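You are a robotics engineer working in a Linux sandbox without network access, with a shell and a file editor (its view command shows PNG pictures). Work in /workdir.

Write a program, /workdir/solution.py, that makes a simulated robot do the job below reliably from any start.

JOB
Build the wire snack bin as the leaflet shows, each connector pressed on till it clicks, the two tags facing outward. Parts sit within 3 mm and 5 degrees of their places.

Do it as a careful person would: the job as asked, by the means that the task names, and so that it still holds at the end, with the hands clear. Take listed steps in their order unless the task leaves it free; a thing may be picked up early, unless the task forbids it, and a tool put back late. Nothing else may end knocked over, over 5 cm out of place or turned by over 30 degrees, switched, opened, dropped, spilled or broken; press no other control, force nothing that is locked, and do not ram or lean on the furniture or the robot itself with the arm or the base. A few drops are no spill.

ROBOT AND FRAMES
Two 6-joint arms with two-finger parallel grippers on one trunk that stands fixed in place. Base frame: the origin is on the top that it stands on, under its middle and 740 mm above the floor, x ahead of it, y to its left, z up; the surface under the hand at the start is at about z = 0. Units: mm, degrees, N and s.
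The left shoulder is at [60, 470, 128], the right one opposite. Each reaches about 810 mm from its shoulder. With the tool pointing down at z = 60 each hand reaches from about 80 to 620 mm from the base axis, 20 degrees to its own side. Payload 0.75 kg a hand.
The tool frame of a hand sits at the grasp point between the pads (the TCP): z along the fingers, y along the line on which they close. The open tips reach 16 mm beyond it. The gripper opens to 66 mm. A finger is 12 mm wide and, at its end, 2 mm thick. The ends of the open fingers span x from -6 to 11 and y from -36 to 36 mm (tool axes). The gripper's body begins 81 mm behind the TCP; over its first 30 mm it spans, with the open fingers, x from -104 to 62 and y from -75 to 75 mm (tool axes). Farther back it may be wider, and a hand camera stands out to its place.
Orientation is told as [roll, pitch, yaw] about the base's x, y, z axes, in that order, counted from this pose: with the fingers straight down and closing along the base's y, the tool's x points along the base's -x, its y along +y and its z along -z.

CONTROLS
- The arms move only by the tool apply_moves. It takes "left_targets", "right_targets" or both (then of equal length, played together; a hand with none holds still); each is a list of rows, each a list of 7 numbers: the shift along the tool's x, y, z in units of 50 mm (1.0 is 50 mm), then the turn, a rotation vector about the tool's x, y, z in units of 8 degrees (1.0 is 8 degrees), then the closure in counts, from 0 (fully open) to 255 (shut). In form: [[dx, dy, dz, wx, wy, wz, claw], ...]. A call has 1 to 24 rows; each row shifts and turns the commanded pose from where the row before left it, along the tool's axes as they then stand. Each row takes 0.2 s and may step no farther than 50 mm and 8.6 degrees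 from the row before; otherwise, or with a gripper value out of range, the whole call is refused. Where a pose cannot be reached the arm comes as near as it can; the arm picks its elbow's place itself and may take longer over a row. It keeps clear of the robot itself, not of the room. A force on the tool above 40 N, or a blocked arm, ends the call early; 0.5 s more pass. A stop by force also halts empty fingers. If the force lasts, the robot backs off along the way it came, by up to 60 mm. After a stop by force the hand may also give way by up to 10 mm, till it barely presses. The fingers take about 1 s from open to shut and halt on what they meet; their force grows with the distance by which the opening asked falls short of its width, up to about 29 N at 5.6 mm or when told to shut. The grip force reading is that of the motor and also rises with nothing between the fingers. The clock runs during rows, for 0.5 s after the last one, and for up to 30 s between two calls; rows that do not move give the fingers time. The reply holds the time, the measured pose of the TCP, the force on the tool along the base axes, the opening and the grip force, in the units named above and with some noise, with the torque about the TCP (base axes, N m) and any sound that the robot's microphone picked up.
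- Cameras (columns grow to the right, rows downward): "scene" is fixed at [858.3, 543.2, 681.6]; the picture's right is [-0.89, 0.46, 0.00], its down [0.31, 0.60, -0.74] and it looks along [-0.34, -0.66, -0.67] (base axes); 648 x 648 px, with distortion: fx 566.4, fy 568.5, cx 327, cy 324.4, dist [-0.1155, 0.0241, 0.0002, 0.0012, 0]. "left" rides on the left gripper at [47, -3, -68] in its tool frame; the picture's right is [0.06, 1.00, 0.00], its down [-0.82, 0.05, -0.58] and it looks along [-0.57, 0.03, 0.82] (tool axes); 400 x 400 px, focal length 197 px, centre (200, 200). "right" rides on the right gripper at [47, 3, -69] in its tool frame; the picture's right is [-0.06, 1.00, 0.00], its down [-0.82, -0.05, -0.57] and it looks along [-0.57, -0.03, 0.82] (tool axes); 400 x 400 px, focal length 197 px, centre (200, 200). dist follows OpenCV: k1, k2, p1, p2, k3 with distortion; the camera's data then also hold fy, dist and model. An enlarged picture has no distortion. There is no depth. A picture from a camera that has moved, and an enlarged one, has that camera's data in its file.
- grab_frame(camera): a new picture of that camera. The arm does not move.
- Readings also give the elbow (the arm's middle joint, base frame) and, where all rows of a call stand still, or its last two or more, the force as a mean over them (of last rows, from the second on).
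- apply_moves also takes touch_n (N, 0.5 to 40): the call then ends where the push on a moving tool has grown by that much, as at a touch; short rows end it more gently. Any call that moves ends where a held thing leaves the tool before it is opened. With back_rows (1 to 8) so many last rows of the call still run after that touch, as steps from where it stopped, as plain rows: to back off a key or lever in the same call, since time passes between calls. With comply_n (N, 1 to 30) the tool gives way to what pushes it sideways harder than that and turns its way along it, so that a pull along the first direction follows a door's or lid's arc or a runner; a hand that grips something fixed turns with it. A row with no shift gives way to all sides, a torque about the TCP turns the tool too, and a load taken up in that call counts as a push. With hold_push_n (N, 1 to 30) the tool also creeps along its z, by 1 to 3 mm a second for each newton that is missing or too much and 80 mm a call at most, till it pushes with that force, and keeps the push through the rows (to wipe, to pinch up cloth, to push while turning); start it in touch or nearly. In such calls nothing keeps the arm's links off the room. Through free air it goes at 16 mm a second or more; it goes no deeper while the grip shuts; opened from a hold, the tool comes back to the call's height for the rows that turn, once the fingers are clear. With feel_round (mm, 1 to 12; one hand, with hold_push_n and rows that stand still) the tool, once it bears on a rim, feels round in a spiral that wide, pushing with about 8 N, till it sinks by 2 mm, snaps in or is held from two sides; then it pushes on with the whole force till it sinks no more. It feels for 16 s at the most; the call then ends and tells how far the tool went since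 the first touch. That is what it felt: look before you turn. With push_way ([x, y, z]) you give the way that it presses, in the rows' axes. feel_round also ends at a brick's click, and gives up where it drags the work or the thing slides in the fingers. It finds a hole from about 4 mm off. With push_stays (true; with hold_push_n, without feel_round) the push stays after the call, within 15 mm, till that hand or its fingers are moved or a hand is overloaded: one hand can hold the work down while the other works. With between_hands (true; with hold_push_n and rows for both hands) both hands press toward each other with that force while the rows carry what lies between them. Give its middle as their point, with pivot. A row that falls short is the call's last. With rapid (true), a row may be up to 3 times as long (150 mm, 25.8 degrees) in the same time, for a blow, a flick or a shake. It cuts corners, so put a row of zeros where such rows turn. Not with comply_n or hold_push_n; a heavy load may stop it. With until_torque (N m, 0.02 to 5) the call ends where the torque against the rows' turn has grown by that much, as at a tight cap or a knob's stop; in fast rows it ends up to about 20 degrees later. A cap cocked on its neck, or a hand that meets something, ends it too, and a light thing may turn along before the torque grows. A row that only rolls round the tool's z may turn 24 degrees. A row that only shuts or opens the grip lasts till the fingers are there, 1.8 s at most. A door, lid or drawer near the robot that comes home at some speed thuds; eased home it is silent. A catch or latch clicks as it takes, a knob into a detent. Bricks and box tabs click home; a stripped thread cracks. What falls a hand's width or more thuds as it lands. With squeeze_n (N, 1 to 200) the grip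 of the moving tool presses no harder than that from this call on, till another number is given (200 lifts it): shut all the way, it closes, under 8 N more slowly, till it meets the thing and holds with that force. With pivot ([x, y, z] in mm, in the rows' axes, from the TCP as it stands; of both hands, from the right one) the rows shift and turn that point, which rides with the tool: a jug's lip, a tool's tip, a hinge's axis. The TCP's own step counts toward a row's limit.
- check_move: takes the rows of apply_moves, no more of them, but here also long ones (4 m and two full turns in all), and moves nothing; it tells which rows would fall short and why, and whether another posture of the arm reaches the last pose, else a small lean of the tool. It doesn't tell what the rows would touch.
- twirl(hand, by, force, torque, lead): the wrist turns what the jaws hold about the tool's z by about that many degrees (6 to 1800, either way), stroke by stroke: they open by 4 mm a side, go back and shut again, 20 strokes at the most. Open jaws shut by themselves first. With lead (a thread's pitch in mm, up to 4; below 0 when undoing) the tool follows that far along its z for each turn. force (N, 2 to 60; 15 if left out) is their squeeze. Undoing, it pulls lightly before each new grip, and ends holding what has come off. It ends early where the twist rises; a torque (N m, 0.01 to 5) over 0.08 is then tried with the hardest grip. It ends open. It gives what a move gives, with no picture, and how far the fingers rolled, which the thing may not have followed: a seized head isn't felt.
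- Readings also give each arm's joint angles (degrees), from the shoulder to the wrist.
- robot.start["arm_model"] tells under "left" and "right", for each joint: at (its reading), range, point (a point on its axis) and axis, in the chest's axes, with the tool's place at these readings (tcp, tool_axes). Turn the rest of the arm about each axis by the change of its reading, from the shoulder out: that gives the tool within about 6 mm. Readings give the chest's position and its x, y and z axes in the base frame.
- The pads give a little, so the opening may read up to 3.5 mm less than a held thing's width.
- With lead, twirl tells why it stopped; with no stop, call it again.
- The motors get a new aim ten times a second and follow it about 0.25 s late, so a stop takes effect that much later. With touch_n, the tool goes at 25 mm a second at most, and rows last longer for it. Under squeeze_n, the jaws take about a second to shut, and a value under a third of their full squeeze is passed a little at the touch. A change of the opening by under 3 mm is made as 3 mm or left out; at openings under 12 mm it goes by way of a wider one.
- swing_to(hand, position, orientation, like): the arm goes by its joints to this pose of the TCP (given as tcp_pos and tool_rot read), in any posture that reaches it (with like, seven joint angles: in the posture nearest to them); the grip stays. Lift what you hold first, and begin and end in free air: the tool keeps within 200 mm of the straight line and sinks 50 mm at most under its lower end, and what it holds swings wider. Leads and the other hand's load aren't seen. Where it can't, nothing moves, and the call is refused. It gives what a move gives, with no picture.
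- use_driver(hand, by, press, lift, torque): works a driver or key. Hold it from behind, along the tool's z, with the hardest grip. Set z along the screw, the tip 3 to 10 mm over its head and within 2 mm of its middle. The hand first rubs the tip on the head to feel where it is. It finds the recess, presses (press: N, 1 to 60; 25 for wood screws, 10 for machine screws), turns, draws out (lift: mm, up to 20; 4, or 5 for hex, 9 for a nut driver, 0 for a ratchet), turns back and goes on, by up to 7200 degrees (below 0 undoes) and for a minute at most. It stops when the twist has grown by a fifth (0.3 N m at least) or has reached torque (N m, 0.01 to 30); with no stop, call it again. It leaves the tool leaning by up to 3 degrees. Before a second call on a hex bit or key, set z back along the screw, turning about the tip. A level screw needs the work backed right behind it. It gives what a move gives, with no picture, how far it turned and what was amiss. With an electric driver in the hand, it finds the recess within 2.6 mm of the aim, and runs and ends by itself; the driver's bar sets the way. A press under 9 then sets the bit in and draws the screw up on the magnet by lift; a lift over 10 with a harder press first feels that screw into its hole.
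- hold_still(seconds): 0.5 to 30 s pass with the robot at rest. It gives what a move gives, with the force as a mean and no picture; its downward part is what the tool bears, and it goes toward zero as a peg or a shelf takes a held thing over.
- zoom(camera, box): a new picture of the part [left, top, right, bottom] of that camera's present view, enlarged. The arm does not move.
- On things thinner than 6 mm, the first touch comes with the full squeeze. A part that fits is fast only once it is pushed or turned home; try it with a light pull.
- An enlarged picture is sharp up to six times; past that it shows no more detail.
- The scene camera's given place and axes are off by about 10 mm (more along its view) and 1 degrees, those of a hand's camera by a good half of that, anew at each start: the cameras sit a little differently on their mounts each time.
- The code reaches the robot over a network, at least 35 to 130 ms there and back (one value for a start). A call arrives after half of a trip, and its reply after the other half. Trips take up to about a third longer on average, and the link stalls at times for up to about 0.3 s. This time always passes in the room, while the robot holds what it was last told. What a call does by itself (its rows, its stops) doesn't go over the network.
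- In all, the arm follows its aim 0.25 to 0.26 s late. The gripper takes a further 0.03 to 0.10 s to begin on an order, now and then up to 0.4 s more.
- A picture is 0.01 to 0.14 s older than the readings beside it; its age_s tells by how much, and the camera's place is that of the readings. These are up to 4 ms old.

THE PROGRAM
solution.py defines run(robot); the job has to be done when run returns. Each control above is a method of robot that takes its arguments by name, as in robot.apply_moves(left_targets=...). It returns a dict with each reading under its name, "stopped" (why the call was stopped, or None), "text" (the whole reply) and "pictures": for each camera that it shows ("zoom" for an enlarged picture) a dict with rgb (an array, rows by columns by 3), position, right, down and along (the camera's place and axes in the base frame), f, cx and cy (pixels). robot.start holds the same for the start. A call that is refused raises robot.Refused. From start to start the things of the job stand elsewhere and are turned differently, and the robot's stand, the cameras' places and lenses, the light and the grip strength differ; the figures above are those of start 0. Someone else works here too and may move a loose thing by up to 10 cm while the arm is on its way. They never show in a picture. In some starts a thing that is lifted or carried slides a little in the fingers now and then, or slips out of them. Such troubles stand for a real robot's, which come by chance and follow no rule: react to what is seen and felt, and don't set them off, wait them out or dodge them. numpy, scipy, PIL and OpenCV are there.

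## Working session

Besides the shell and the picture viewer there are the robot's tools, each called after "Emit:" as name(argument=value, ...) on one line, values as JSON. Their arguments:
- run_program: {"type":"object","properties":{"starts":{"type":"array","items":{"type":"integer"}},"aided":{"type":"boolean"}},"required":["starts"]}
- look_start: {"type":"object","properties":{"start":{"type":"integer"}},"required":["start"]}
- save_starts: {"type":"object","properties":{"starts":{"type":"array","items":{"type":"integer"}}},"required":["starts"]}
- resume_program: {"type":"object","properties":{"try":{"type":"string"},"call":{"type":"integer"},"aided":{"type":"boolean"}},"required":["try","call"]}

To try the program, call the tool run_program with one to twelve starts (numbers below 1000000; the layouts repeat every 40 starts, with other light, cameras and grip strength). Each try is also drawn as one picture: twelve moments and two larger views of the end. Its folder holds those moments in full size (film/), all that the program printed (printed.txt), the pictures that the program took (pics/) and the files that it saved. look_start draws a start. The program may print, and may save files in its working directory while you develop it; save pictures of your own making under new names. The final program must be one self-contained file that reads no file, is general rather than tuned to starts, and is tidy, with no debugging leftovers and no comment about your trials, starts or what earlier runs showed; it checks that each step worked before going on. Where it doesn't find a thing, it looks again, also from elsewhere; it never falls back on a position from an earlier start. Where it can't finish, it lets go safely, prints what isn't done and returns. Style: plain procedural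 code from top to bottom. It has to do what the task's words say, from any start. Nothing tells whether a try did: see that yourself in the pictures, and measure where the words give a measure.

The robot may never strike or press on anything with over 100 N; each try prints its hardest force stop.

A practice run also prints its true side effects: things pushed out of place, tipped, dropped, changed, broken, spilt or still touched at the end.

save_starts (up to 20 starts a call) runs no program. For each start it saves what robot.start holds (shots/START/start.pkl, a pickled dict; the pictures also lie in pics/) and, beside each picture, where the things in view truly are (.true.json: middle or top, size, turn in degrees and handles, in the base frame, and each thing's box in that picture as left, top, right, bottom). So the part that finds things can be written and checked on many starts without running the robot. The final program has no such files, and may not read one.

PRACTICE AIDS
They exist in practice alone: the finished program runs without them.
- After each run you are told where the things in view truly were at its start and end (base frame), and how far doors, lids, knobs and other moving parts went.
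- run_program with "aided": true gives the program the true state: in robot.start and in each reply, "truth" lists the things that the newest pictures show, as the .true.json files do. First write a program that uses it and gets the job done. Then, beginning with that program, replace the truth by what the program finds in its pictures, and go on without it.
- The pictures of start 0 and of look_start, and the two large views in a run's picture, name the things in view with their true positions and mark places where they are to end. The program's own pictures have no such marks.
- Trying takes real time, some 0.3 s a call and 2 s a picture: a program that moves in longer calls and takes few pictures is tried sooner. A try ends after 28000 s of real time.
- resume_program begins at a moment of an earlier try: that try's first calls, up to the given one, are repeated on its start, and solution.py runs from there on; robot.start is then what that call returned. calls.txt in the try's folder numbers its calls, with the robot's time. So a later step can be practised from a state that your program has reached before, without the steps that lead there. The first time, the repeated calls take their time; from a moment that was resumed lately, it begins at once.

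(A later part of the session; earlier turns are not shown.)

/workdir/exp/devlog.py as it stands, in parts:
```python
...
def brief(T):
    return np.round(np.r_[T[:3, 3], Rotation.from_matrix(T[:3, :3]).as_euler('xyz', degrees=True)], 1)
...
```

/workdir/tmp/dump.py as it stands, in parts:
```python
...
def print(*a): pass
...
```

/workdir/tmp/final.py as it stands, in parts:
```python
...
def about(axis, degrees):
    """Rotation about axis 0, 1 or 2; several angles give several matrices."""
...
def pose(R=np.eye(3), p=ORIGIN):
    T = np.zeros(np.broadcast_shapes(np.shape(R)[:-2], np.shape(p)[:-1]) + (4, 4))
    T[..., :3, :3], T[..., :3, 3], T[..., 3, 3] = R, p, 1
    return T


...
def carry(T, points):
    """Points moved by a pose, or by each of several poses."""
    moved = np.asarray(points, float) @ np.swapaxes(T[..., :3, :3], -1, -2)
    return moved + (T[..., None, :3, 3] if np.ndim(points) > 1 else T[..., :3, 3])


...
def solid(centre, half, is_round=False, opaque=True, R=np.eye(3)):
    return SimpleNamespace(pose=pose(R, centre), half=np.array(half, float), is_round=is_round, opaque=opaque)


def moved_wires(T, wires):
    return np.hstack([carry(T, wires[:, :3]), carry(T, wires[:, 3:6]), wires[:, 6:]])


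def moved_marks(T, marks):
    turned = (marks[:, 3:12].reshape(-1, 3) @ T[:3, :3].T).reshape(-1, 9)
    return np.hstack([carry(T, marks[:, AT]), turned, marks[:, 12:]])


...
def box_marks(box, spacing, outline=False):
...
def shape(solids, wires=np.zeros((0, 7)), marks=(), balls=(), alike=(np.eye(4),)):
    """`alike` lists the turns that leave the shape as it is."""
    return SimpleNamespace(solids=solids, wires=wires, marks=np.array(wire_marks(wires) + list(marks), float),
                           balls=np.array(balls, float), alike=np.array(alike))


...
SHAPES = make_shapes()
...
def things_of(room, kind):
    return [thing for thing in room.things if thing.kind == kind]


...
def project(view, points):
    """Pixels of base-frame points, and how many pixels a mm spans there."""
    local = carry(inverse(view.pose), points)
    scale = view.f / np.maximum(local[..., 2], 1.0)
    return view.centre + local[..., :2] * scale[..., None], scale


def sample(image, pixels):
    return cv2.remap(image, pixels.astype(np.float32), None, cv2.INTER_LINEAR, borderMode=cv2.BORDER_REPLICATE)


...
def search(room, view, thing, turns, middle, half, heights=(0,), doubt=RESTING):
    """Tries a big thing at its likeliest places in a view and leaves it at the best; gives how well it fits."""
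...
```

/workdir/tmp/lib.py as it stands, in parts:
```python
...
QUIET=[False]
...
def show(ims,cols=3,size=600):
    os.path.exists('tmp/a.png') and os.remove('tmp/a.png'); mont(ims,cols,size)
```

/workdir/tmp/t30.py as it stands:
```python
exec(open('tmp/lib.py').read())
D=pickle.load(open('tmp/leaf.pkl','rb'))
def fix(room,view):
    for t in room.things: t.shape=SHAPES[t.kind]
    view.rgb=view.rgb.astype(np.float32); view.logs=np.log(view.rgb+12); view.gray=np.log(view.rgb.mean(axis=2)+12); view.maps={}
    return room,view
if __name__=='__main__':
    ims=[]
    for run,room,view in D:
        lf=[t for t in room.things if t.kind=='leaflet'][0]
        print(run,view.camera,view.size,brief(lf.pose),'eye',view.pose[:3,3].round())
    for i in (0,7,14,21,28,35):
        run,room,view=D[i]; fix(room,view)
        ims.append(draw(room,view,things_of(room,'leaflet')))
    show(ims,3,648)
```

View /workdir/tmp/a.png

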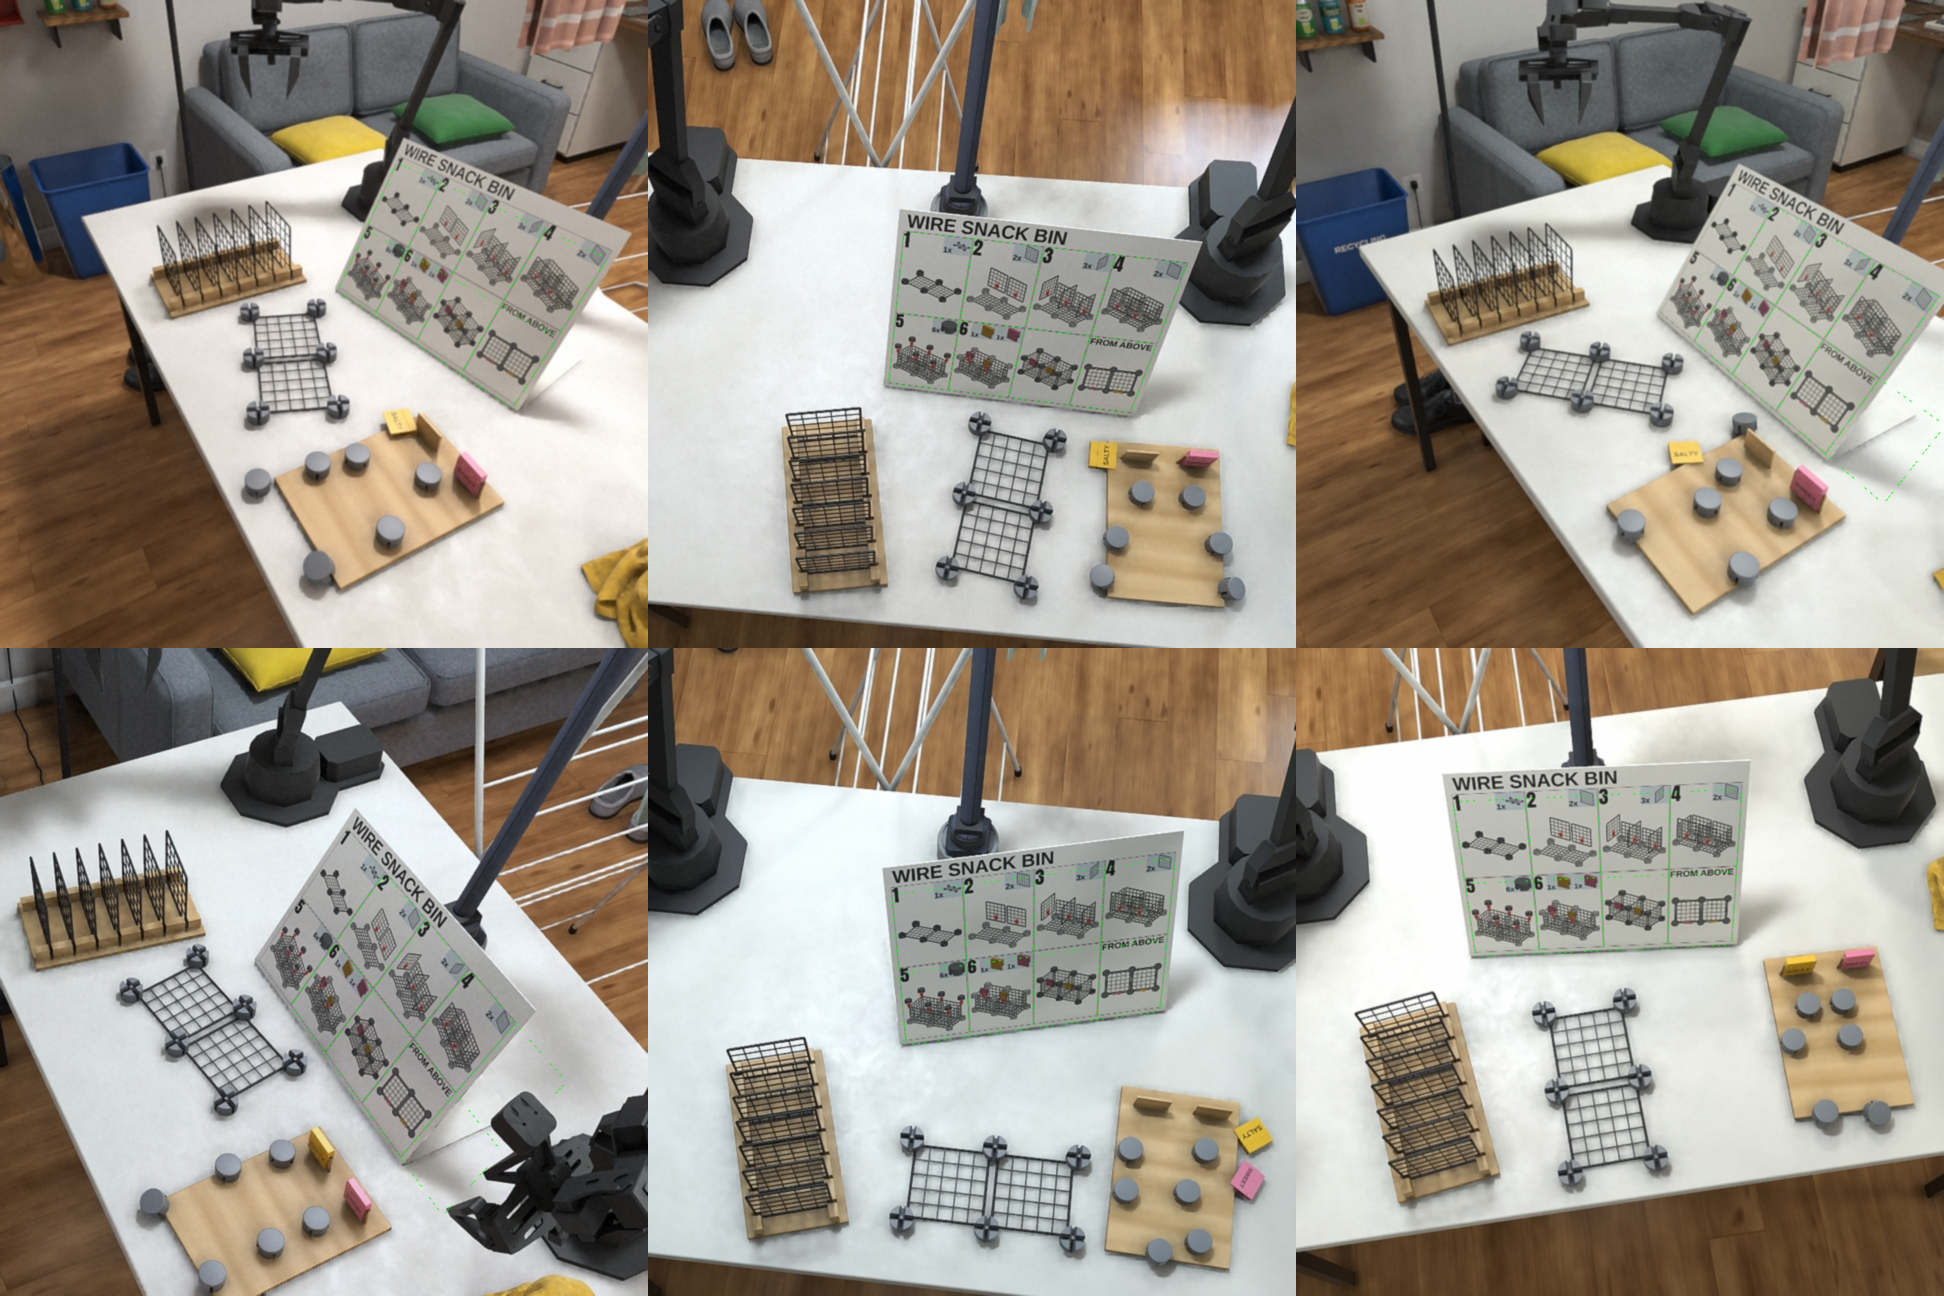

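```bash
cd /workdir && cat > tmp/t31.py <<'P'
exec(open('tmp/t30.py').read().replace("__name__=='__main__'","False"))
QUIET[0]=True
ims=[]
leaning = pose(about(1, -30.5), (0, 0, 1))
for i in (1,7,8,11,15,22):
    run,room,view=D[i]; fix(room,view); lf=things_of(room,'leaflet')[0]
    y,z=np.meshgrid(np.arange(-240,240,0.75),np.arange(340,-140,-0.75))
    P=carry(lf.pose@leaning,np.stack([0*y,y,z],-1))
    im=sample(view.rgb,project(view,P)[0])[:,:,::-1].clip(0,255).astype(np.uint8).copy()
    for yy in (-211,211): cv2.line(im,(int((yy+240)/.75),0),(int((yy+240)/.75),20),(0,0,255))
    for zz in (0,7,137,267,298): 
        cv2.line(im,(0,int((340-zz)/.75)),(30,int((340-zz)/.75)),(0,0,255)); cv2.line(im,(610,int((340-zz)/.75)),(640,int((340-zz)/.75)),(0,0,255))
    ims.append(im)
show(ims,3,640)
P
python3 tmp/t31.py
```

```text
(no output)
```

View /workdir/tmp/a.png

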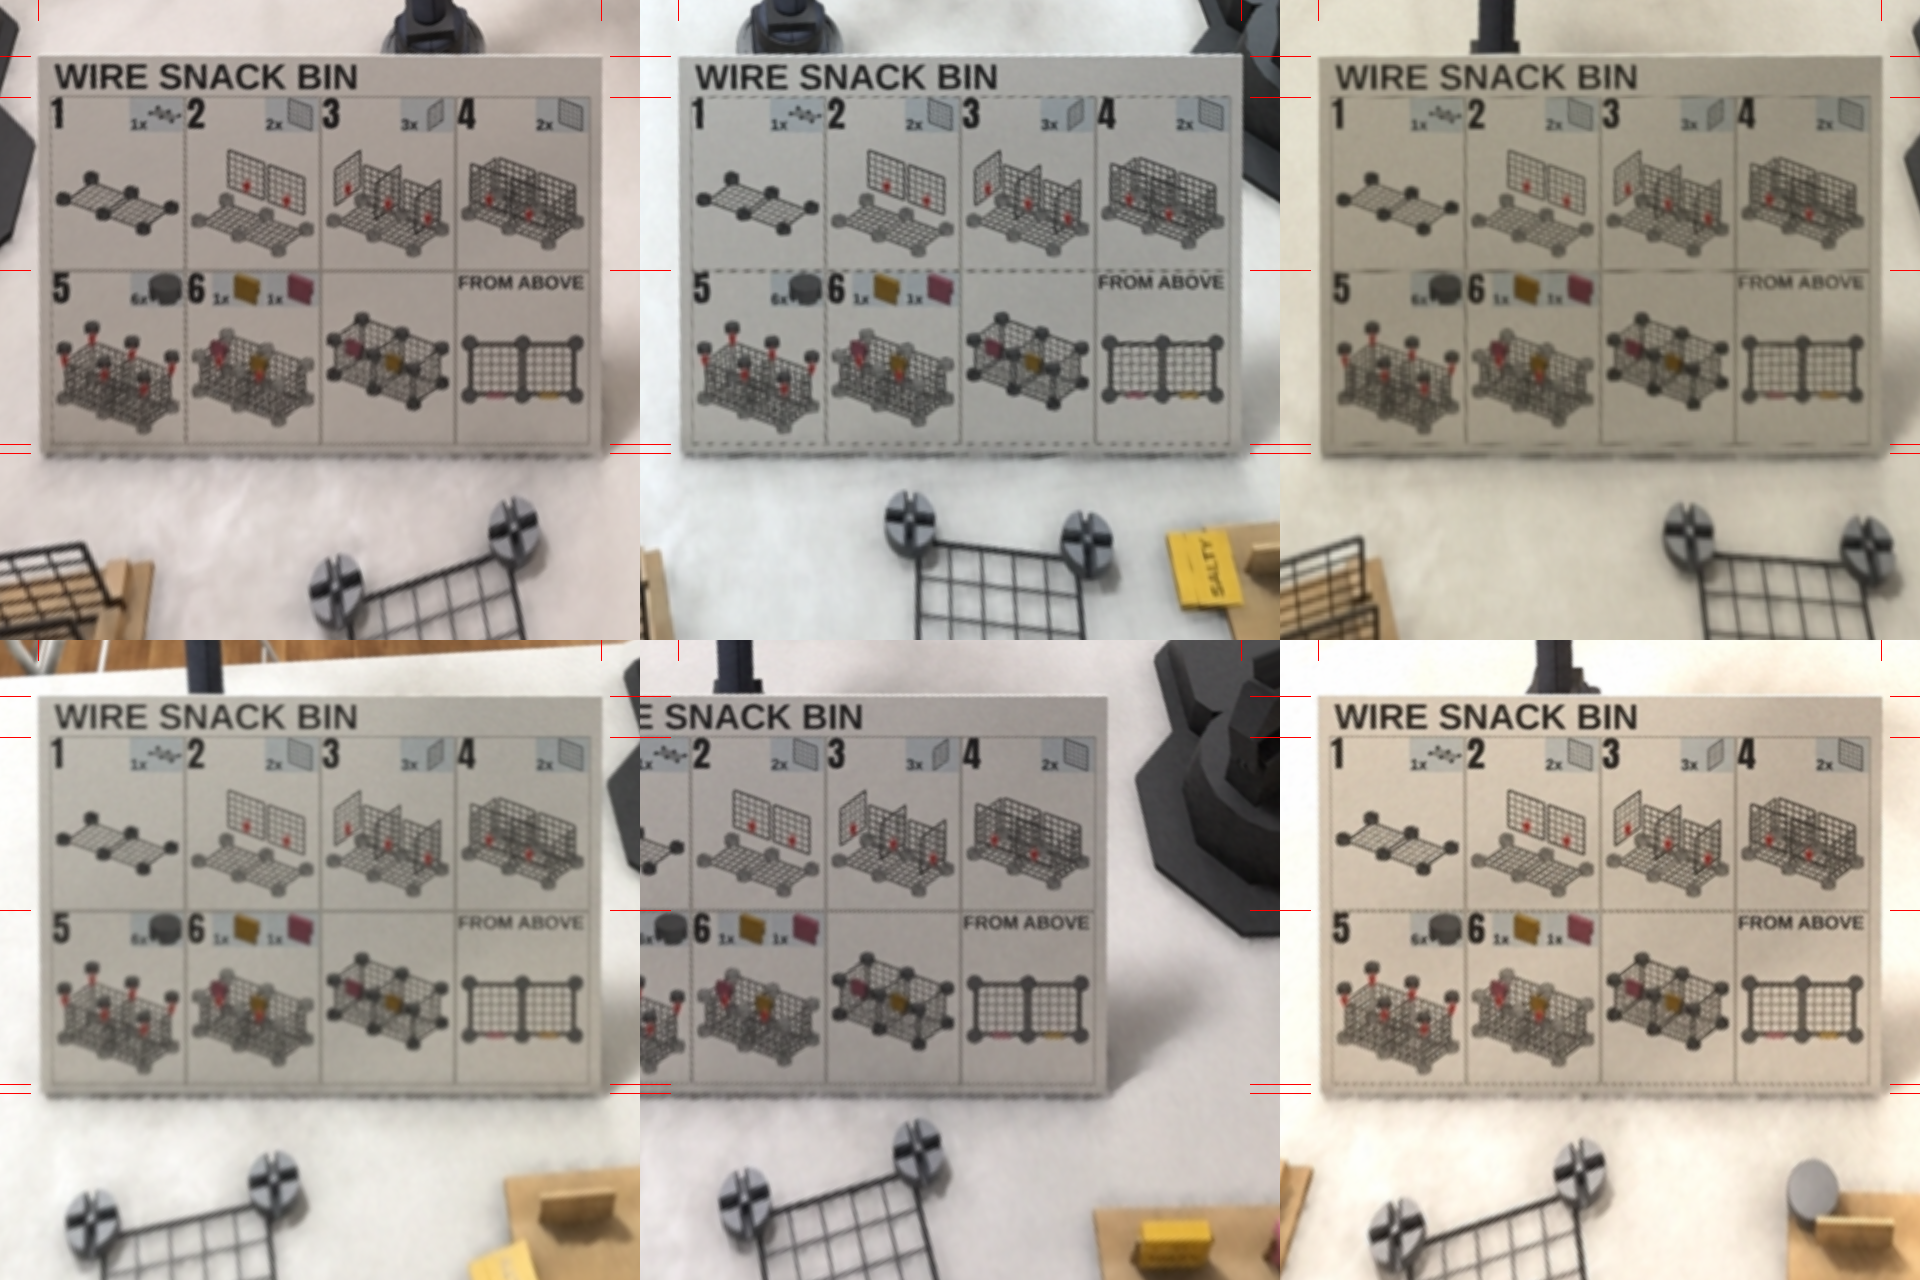

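```bash
cd /workdir && cat > tmp/t32.py <<'P'
exec(open('tmp/t30.py').read().replace("__name__=='__main__'","False"))
QUIET[0]=True
old = pose(about(1, -30.5), (0, 0, 1))
def rect(view,T):
    y,z=np.meshgrid(np.arange(-208,208,2.),np.arange(296,2,-2.))
    g=sample(view.gray,project(view,carry(T,np.stack([0*y,y,z],-1)))[0]); g=cv2.GaussianBlur(g,(0,0),1); return g-cv2.GaussianBlur(g,(0,0),8)
run,room,view=D[11]; fix(room,view); TEMPLATE=rect(view,things_of(room,'leaflet')[0].pose@old)
def corr(view,T):
    g=rect(view,T); return (g*TEMPLATE).sum()/np.sqrt((g*g).sum()*(TEMPLATE**2).sum())
def make(lean,up,outline):
    leaning = pose(about(1, -lean), (0, 0, up))
    panels = np.array([(0, y, low, 0, y, low + 130, 0.4) for y in np.linspace(-202, 202, 5) for low in (7, 137)]
                      + [(0, y, z, 0, y + 202, z, 0.4) for y in (-202, 0) for z in (7, 137, 267)], float)
    sheet=solid((-1.5,0,148.5),(1.5,210.5,149.5))
    m=moved_marks(leaning,np.array(box_marks(sheet,outline,True),float)) if outline else ()
    SHAPES['leaflet']=shape([solid(carry(leaning, (-25, 0, 148)), (25, 211, 150), R=leaning[:3, :3],opaque=False),
                          solid((-135, 0, 55), (60, 211, 55),opaque=False)], moved_wires(leaning, panels),marks=m)
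    return leaning
if __name__=='__main__':
  lean,up,outline=map(float,sys.argv[1:4]); leaning=make(lean,up,outline); rows=[]
  for run,room,view in D:
    fix(room,view); lf=things_of(room,'leaflet')[0]; c0=corr(view,lf.pose@old); view.pose=view.taken_at
    room.things=[t for t in room.things if t.kind!='board']
    t=time.time()
    s=search(room,view,lf,np.arange(-45,45),np.array([280,30,100]),(160,400),doubt=(15,15,2,0.3,2,5))
    c=corr(view,lf.pose@leaning); rows.append([c0,c,s,*brief(lf.pose)])
    if c<0.8 or s<0.75: print(run,'old %.2f new %.2f share %.2f'%(c0,c,s),brief(lf.pose),view.pose[:3,3].round(),'%.1fs'%(time.time()-t))
    view.maps={}; view.rgb=view.rgb.astype(np.float16); del view.logs,view.gray
  R=np.array(rows); g=R[:,1]>0.8; print('old ok',(R[:,0]>0.8).sum(),'old near',(R[:,0]>0.3).sum(),'new ok',g.sum()); np.set_printoptions(precision=2); print(np.median(R[g],0),R[g].std(0),R[g].min(0),R[g].max(0),sep='\n')
P
(python3 tmp/t32.py 31.5 5.5 0 > tmp/o1.txt &) ; python3 tmp/t32.py 31.5 5.5 16 > tmp/o2.txt; sleep 5; cat tmp/o1.txt; echo; cat tmp/o2.txt
```

```text
028_start16 old 0.27 new 0.30 share 0.69 [342.3  66.3   5.1   0.4   1.2  -1.4] [931. 742. 673.] 3.0s
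029_start48 old 0.31 new 0.63 share 0.70 [310.4 139.3  -2.9  -0.6  -0.2  14.9] [1007.   38. 1495.] 2.9s
029_start57 old 0.99 new 0.32 share 0.68 [320.9 103.8  -6.5  -0.4   0.8  -4.1] [ 787. -202. 1010.] 2.1s
030_start80 old 0.65 new 0.17 share 0.70 [248.8  80.8  10.3  -1.3   1.   12.7] [1544. -937. 1461.] 3.0s
030_start90 old 0.96 new 0.29 share 0.74 [ 349.6 -148.     0.7   -0.2    0.5    1.2] [ 709. -332.  867.] 2.8s
031_start81 old 0.31 new 0.36 share 0.68 [300.1 -93.7  -6.8   0.1   0.9  -8. ] [ 777.  195. 1035.] 2.8s
031_start83 old 0.31 new 0.39 share 0.67 [337.2  97.9  -5.5  -0.5  -0.3  -3.7] [ 899.  -61. 1170.] 2.7s
031_start86 old 0.28 new 0.26 share 0.53 [222.  147.1   4.6  -0.1   1.4  20.1] [ 909. -641.  576.] 2.6s
031_start93 old 0.27 new 0.32 share 0.60 [262.5  -0.6  -5.3   0.2   1.4   6.1] [826. 755. 620.] 2.7s
old ok 28 old near 41 new ok 51
[  0.88   0.99   0.85 300.    21.1    0.7    0.1    0.2   -0.8 ]
[ 0.35  0.02  0.04 29.47 62.82  2.25  0.38  0.43  6.01]
[  0.24   0.88   0.75 254.4  -94.3   -2.    -0.6   -0.5   -8.1 ]
[  1.     1.     0.89 367.4  137.9    6.9    0.8    1.2   15.4 ]

027_start0 old 0.27 new 0.97 share 0.71 [310.7 -41.4   4.6   0.5   1.5  11.8] [856. 536. 685.] 6.7s
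027_start5 old 0.98 new 0.95 share 0.70 [306.2 106.    0.6  -0.6   0.2   9.2] [ 921. -198. 1300.] 6.0s
027_start8 old 0.28 new 0.99 share 0.70 [299.7 137.6   1.    0.3   1.   13.9] [ 785.  224. 1176.] 5.7s
028_start0 old 0.28 new 0.99 share 0.71 [310.7 -41.4   4.5   0.5   1.4  11.8] [856. 536. 685.] 5.8s
028_start14 old 0.31 new 0.98 share 0.74 [338.9  14.2   3.7   0.3   1.6  -1.6] [970. 576. 713.] 5.4s
028_start8 old 0.28 new 0.99 share 0.75 [299.2 137.6   0.9   0.3   1.2  13.9] [ 785.  224. 1176.] 6.2s
029_start56 old 0.37 new 0.99 share 0.70 [345.9 -18.2  -3.    0.4   0.4  -1.4] [ 811.  -66. 1200.] 6.6s
030_start43 old 1.00 new 0.98 share 0.74 [366.9 112.6  -2.3  -0.1   0.1  -2.9] [ 834.   14. 1204.] 4.7s
031_start81 old 0.31 new 0.98 share 0.69 [295.  -93.1  -0.8   0.    0.8  -7.7] [ 777.  195. 1036.] 4.8s
031_start86 old 0.28 new 0.98 share 0.67 [223.5 138.9   3.8  -0.4   1.5  20.5] [ 909. -641.  577.] 4.9s
old ok 28 old near 41 new ok 60
[  0.39   0.98   0.78 299.45  21.05  -0.35   0.     0.9   -0.6 ]
[ 0.34  0.02  0.05 31.13 66.34  2.86  0.34  0.38  6.66]
[  0.24   0.86   0.67 223.5  -94.2   -3.1   -1.3    0.1   -8.1 ]
[  1.     0.99   0.87 366.9  138.9   12.     0.7    1.7   20.5 ]
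```

```bash
cd /workdir && cat tmp/ed.py && grep -n "search\|SETBACK" runs/031_start86/log.txt | head -20 | cut -c1-220; grep -n "search" runs/031_start87/log.txt | head -5 | cut -c1-220; cat src/c_arm.py
```

```text
def sub(f,a,b,n=1):
    f='/workdir/src/'+f; s=open(f).read(); assert s.count(a)>=1,(f,a); open(f,'w').write(s.replace(a,b) if n==0 else s.replace(a,b,n))
def between(f,a,b,new):
    f='/workdir/src/'+f; s=open(f).read(); i=s.index(a); j=s.index(b,i) if b else len(s); open(f,'w').write(s[:i]+new+s[j:])
3:[9|16|2] search floor scene [[44, 0.37, [492.2, -330.8, 7.1, 173.4]], [48, 0.4, [426.4, -220.9, -3.8, 141.7]], [51, 0.42, [445.6, -236.0, -7.8, 141.8]]]
5:[12|23|3] search floor left [[12, 0.34, [420.1, -294.5, 0.6, 82.5]], [0, 0.07, [592.9, -402.2, -2.9, 87.9]], [12, 0.31, [421.7, -266.9, -3.6, 81.3]]]
8:[16|38|3] search floor left [[277, 1.0, [411.8, -37.1, 1.2, 97.9]], [6, 0.27, [602.1, 559.1, -1.9, 90.2]], [25, 0.64, [717.9, 569.4, -6.3, 95.8]]]
9:[17|41|6] search rack scene [[603, 0.95, [497.2, -305.9, -5.4, -7.1]], [375, 0.76, [534.0, -310.4, -5.0, -7.1]], [365, 0.78, [460.7, -301.7, -5.6, -7.1]]]
10:[18|49|9] search leaflet scene [[33, 0.46, [237.1, 139.1, 1.4, 20.6]], [20, 0.43, [198.2, 238.4, -0.5, 20.9]], [8, 0.33, [142.8, 347.7, -0.1, 33.4]]]
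13:[21|65|12] search leaflet left [[0, 0.05, [242.2, -284.8, -0.0, -27.9]], [11, 0.25, [130.5, -112.3, -2.1, 24.4]], [9, 0.22, [150.1, -244.4, -1.3, 28.7]]]
15:[23|75|14] search leaflet left [[4, 0.3, [344.7, -338.8, -0.0, -4.9]], [1, 0.15, [346.5, -304.7, 0.0, -4.7]], [4, 0.33, [349.1, -266.6, -0.0, -4.7]]]
18:[28|91|17] search leaflet right [[3, 0.25, [123.7, 355.9, 0.0, 37.0]], [2, 0.2, [142.7, 334.4, 0.0, 36.3]], [2, 0.2, [165.0, 301.7, 0.0, 36.4]]]
20:[30|98|20] search leaflet right [[2, 0.19, [130.2, 335.3, 0.0, 37.0]], [2, 0.16, [188.9, 254.3, -0.0, 37.0]], [2, 0.17, [141.2, 313.5, -0.0, 36.5]]]
21:[30|98|20] SETBACK the leaflet is not to be seen 
25:[40|113|20] search floor scene [[323, 0.99, [444.0, -35.2, -6.0, 100.5]], [225, 0.85, [448.0, -57.1, -6.0, 100.5]], [207, 0.83, [466.3, -31.5, -5.2, 100.5]]]
26:[41|121|22] search rack scene [[602, 0.94, [497.6, -309.0, 0.4, -7.5]], [403, 0.81, [460.8, -304.1, 0.4, -7.5]], [370, 0.77, [534.0, -313.5, 0.2, -7.5]]]
27:[42|134|25] search leaflet scene [[31, 0.36, [222.4, 152.9, -1.9, 19.8]], [26, 0.35, [191.1, 244.2, 0.6, 19.9]], [23, 0.37, [157.6, 337.8, 1.2, 20.0]]]
29:[44|150|28] search leaflet left [[115, 0.73, [197.5, 157.9, 0.2, 22.6]], [72, 0.59, [236.1, 64.9, 0.7, 22.5]], [92, 0.76, [158.6, 251.2, -0.1, 22.7]]]
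30:[45|160|30] search board scene [[40, 0.6, [497.4, 283.2, -0.1, 4.0]], [13, 0.36, [219.1, 534.5, -0.1, 34.2]], [3, 0.18, [667.6, 102.7, 0.0, -170.2]]]
33:[47|165|30] search floor left [[324, 0.98, [415.3, -35.9, -0.4, 100.3]], [204, 0.79, [437.4, -31.9, 0.1, 100.3]], [203, 0.81, [419.4, -58.0, -0.2, 100.3]]]
37:[51|175|30] search floor left [[319, 0.98, [383.6, -16.8, -10.2, 99.0]], [70, 0.47, [393.7, 13.8, 7.1, 101.2]], [191, 0.8, [406.0, -13.0, -10.4, 98.8]]]
41:[53|179|31] search floor left [[339, 1.0, [411.0, -26.5, -1.6, 100.2]], [217, 0.82, [407.0, -4.5, -1.8, 100.2]], [202, 0.81, [389.0, -30.5, -1.6, 100.2]]]
45:[55|185|31] search floor left [[330, 1.0, [412.9, -23.1, 0.1, 100.0]], [205, 0.8, [435.0, -19.3, -0.0, 99.9]], [193, 0.8, [416.8, -45.1, 0.4, 100.0]]]
49:[58|192|32] search floor left [[296, 1.0, [413.1, -21.1, -0.0, 99.9]], [171, 0.79, [435.4, -17.2, 0.2, 99.8]], [183, 0.86, [409.2, 1.0, -0.1, 99.9]]]
3:[9|15|2] search floor scene [[326, 0.99, [486.0, 50.7, -4.3, 17.1]], [221, 0.83, [464.5, 43.8, -5.0, 17.1]], [205, 0.82, [479.3, 71.9, -4.5, 17.1]]]
4:[10|22|4] search rack scene [[345, 0.94, [481.5, -199.0, 0.2, -1.8]], [238, 0.82, [518.3, -200.6, 0.1, -1.8]], [214, 0.75, [444.2, -198.8, -0.0, -1.8]]]
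5:[11|31|7] search leaflet scene [[102, 0.66, [296.9, 77.6, -3.4, 0.9]], [112, 0.71, [293.1, 180.8, 7.1, 0.7]], [57, 0.52, [299.0, -22.3, -2.8, 0.8]]]
6:[12|41|9] search board scene [[29, 0.5, [481.9, 308.1, 0.5, -1.3]], [5, 0.23, [582.1, -30.6, -0.1, -178.8]], [0, 0.34, [579.9, -217.3, 0.0, 177.7]]]
9:[15|63|14] search floor left [[336, 1.0, [470.4, 49.3, 5.6, 19.3]], [181, 0.75, [477.7, 28.4, 5.8, 19.3]], [205, 0.81, [449.3, 42.0, 6.8, 19.3]]]

# ------------------------------------------------------------------ moving the arms
# arm.q holds the true joint angles (reading plus calibrated offset), arm.aim the angles commanded.

STIFFNESS = np.radians([130.0, 250.0, 230.0, 70.0, 70.0, 70.0])  # N m for a degree
FULL_OPENING = 66.0


class Setback(Exception):
    """A step did not work; the text says what was amiss."""


def read_pose(reply, side):
    turned = Rotation.from_euler("xyz", reply[side + "_tool_rot"], degrees=True)
    return pose(turned.as_matrix() @ TOOL_DOWN, reply[side + "_tcp_pos"])


def camera_pose(picture):
    u, _, vt = np.linalg.svd(np.array([picture["right"], picture["down"], picture["along"]], float).T)
    return pose(u @ vt, picture["position"])


def new_arm(start, side):
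    tool = read_pose(start, side)
    mount = inverse(tool) @ camera_pose(start["pictures"][side])
    read = joints_for(side, tool, np.delete(start[side + "_joint angles"], 2))
    return SimpleNamespace(side=side, offset=np.zeros(6), q=read, tool=tool, aim=read, slack=np.zeros(6),
                           told_mount=mount, mount=mount, opening=FULL_OPENING, width=FULL_OPENING,
                           force=np.zeros(3), held=None, grip=None)


def take_in(room, reply):
    """Notes a reply's readings; what a hand holds goes with it."""
    for side, arm in room.arms.items():
        like = np.delete(reply[side + "_joint angles"], 2)
        read = joints_for(side, read_pose(reply, side), like)
        if not np.abs(read - like).max() < 3:
            read = like
        arm.q = read + arm.offset
        arm.tool = forward(side, arm.q)
        arm.width = reply[side + "_gripper_width"]
        arm.force = np.array(reply.get(side + "_mean force", reply[side + "_ft_force"]))
        if arm.held is not None:
            arm.held.pose = arm.tool @ arm.grip
    room.clicks += any(sound in reply["text"].lower() for sound in ("snap", "click"))


def give(side, q):
    """How far each joint sags under the arm's weight, and how far friction lets it lag, in degrees."""
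    sag = 0.0028 * np.linalg.norm((chain(side, q)[1][3] - SHOULDER[side])[:2])
    return np.array([0, sag, 0.45, 0, 0, 0]), np.array([0.15, 0.25 + 0.5 * sag, 0.27, 0.1, 0.15, 0.12])


def aim_for(arm, q, slack):
    sag, lag = give(arm.side, q)
    return q - arm.offset - sag + slack * lag


def strain(arm):
    """The part of the command that neither sag nor friction accounts for."""
    return arm.aim - aim_for(arm, arm.q, arm.slack)


def resync(room, arm):
    """Makes the robot's commanded pose and ours the same again, where the arm now stands."""
    arm.aim, arm.slack = aim_for(arm, arm.q, 0), np.zeros(6)
    T = forward(arm.side, arm.aim)
    angles = Rotation.from_matrix(T[:3, :3] @ TOOL_DOWN).as_euler("xyz", degrees=True)
    try:
        take_in(room, room.robot.swing_to(hand=arm.side, position=T[:3, 3].tolist(), orientation=angles.tolist(),
                                          like=np.insert(arm.aim, 2, 0).tolist()))
    except room.robot.Refused:
        arm.aim = arm.q - arm.offset


def play(room, arm, aims, rest=1):
    """Sends the command through a list of joint angles, then lets `rest` rows pass."""
    claw = float(round(255 * (1 - arm.opening / FULL_OPENING)))
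    rows, before, start = [], arm.q, arm.aim
    for aim in aims:
        line = forward(arm.side, np.linspace(arm.aim, aim, 13))
        far, wide = apart(line[:-1], line[1:])
        count = math.ceil(max(12 * far.max() / 40, 12 * wide.max() / 8, np.abs(aim - arm.aim).max() / 9, 0.5))
        line = forward(arm.side, np.linspace(arm.aim, aim, count + 1))
        steps = step_of(inverse(line[:-1]) @ line[1:]) / TO_RADIANS / [50, 50, 50, 8, 8, 8]
        rows += [step + [claw] for step in steps.tolist()]
        arm.aim = aim
    rows += [[0.0] * 6 + [claw]] * rest
    for first in range(0, len(rows), 24):
        reply = room.robot.apply_moves(**{arm.side + "_targets": rows[first:first + 24]})
        take_in(room, reply)
        if reply["stopped"]:
            resync(room, arm)
            raise Setback(f"the {arm.side} arm was stopped: {reply['stopped']}")
    taken_up = (arm.aim - start) - (arm.q - before)
    arm.slack = np.clip(arm.slack + taken_up / give(arm.side, arm.q)[1], -1, 1)


def follow(room, arm, path, keep=1.0, rest=1):
    """Leads the arm through true joint angles, making up for sag and friction.
    With keep = 1 the error that is left over from the last move is made up for as well."""
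    extra, slack, last, aims = keep * strain(arm), arm.slack, arm.q, []
    for q in path:
        way = q - last
        slack = slack + (np.sign(way) - slack) * np.minimum(np.abs(way) / 0.08, np.where(np.abs(way) > 1, 1, 0.75))
        aims.append(aim_for(arm, q, slack) + extra)
        last = q
    before = arm.q
    play(room, arm, aims, rest)
    arm.slack = np.where(np.abs(arm.q - before) > 0.5, slack, arm.slack)


def line_to(arm, T):
    """Joint angles along the straight line from the tool's pose to T."""
    far, wide = apart(arm.tool, T)
    count = math.ceil(max(far / 20, wide / 6, 0.5))
    return [joints_for(arm.side, within_reach(arm.side, blend(arm.tool, T, (i + 1) / count)), arm.q) for i in range(count)]


def glide(room, arm, T, rest=1):
    path = line_to(arm, T)
    follow(room, arm, path, keep=1.0 if len(path) < 3 else 0.0, rest=rest)


def miss(arm, T, point):
    """From where the tool-frame `point` is to where it would be with the tool at T."""
    return carry(T, point) - carry(arm.tool, point)


def settle(room, arm, T, way, point=(0, 0, 0), across=0.6, along=2.0, tries=7):
    """Corrects the pose till the tool-frame `point` is within `across` mm of the line through its goal."""
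    for _ in range(tries):
        off = miss(arm, T, point)
        if np.linalg.norm(np.cross(off, way)) < across and abs(off @ way) < along and apart(arm.tool, T)[1] < 0.6:
            return
        glide(room, arm, T)


def stretch(arm, since):
    """How far (base axes, mm) the command has run ahead of the tool since the strain was `since`."""
    return jacobian(arm.side, arm.q)[:3] @ np.radians(strain(arm) - since)


def ease_to(room, arm, T, way, point=(0, 0, 0), step=3.0, near=0.7, limit=9.0):
    """Goes to T along `way` in short, corrected steps, till it is there or held up; gives the mm still to go."""
    free = strain(arm)
    for _ in range(int(miss(arm, T, point) @ way / step) + 9):
        left = miss(arm, T, point) @ way
        if left < near or np.linalg.norm(stretch(arm, free)) > limit:
            break
        glide(room, arm, shift(*(-way * max(left - step, 0))) @ T)
    return miss(arm, T, point) @ way


def relax(room, arm):
    """Takes the push off whatever the tool bears on."""
    play(room, arm, [aim_for(arm, arm.q, 0)])
    arm.slack = np.zeros(6)


def push(room, arm, T, force):
    """One step toward pushing with `force` (base axes, N), the tool turned as in T."""
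    J = jacobian(arm.side, arm.q)
    lacking = force + arm.force
    lacking *= min(1.0, 5.0 / max(np.linalg.norm(lacking), 1e-6))
    twist = np.concatenate([np.zeros(3), turn_vector(T[:3, :3] @ arm.tool[:3, :3].T)])
    change = J[:3].T @ lacking / 1000 / STIFFNESS + 0.7 * np.degrees(np.linalg.solve(J, twist))
    play(room, arm, [arm.aim + change], rest=2)


def set_fingers(room, arm, opening):
    rows = 2 + math.ceil(abs(opening - arm.width) / 13)
    arm.opening = opening
    play(room, arm, [], rest=rows)
```

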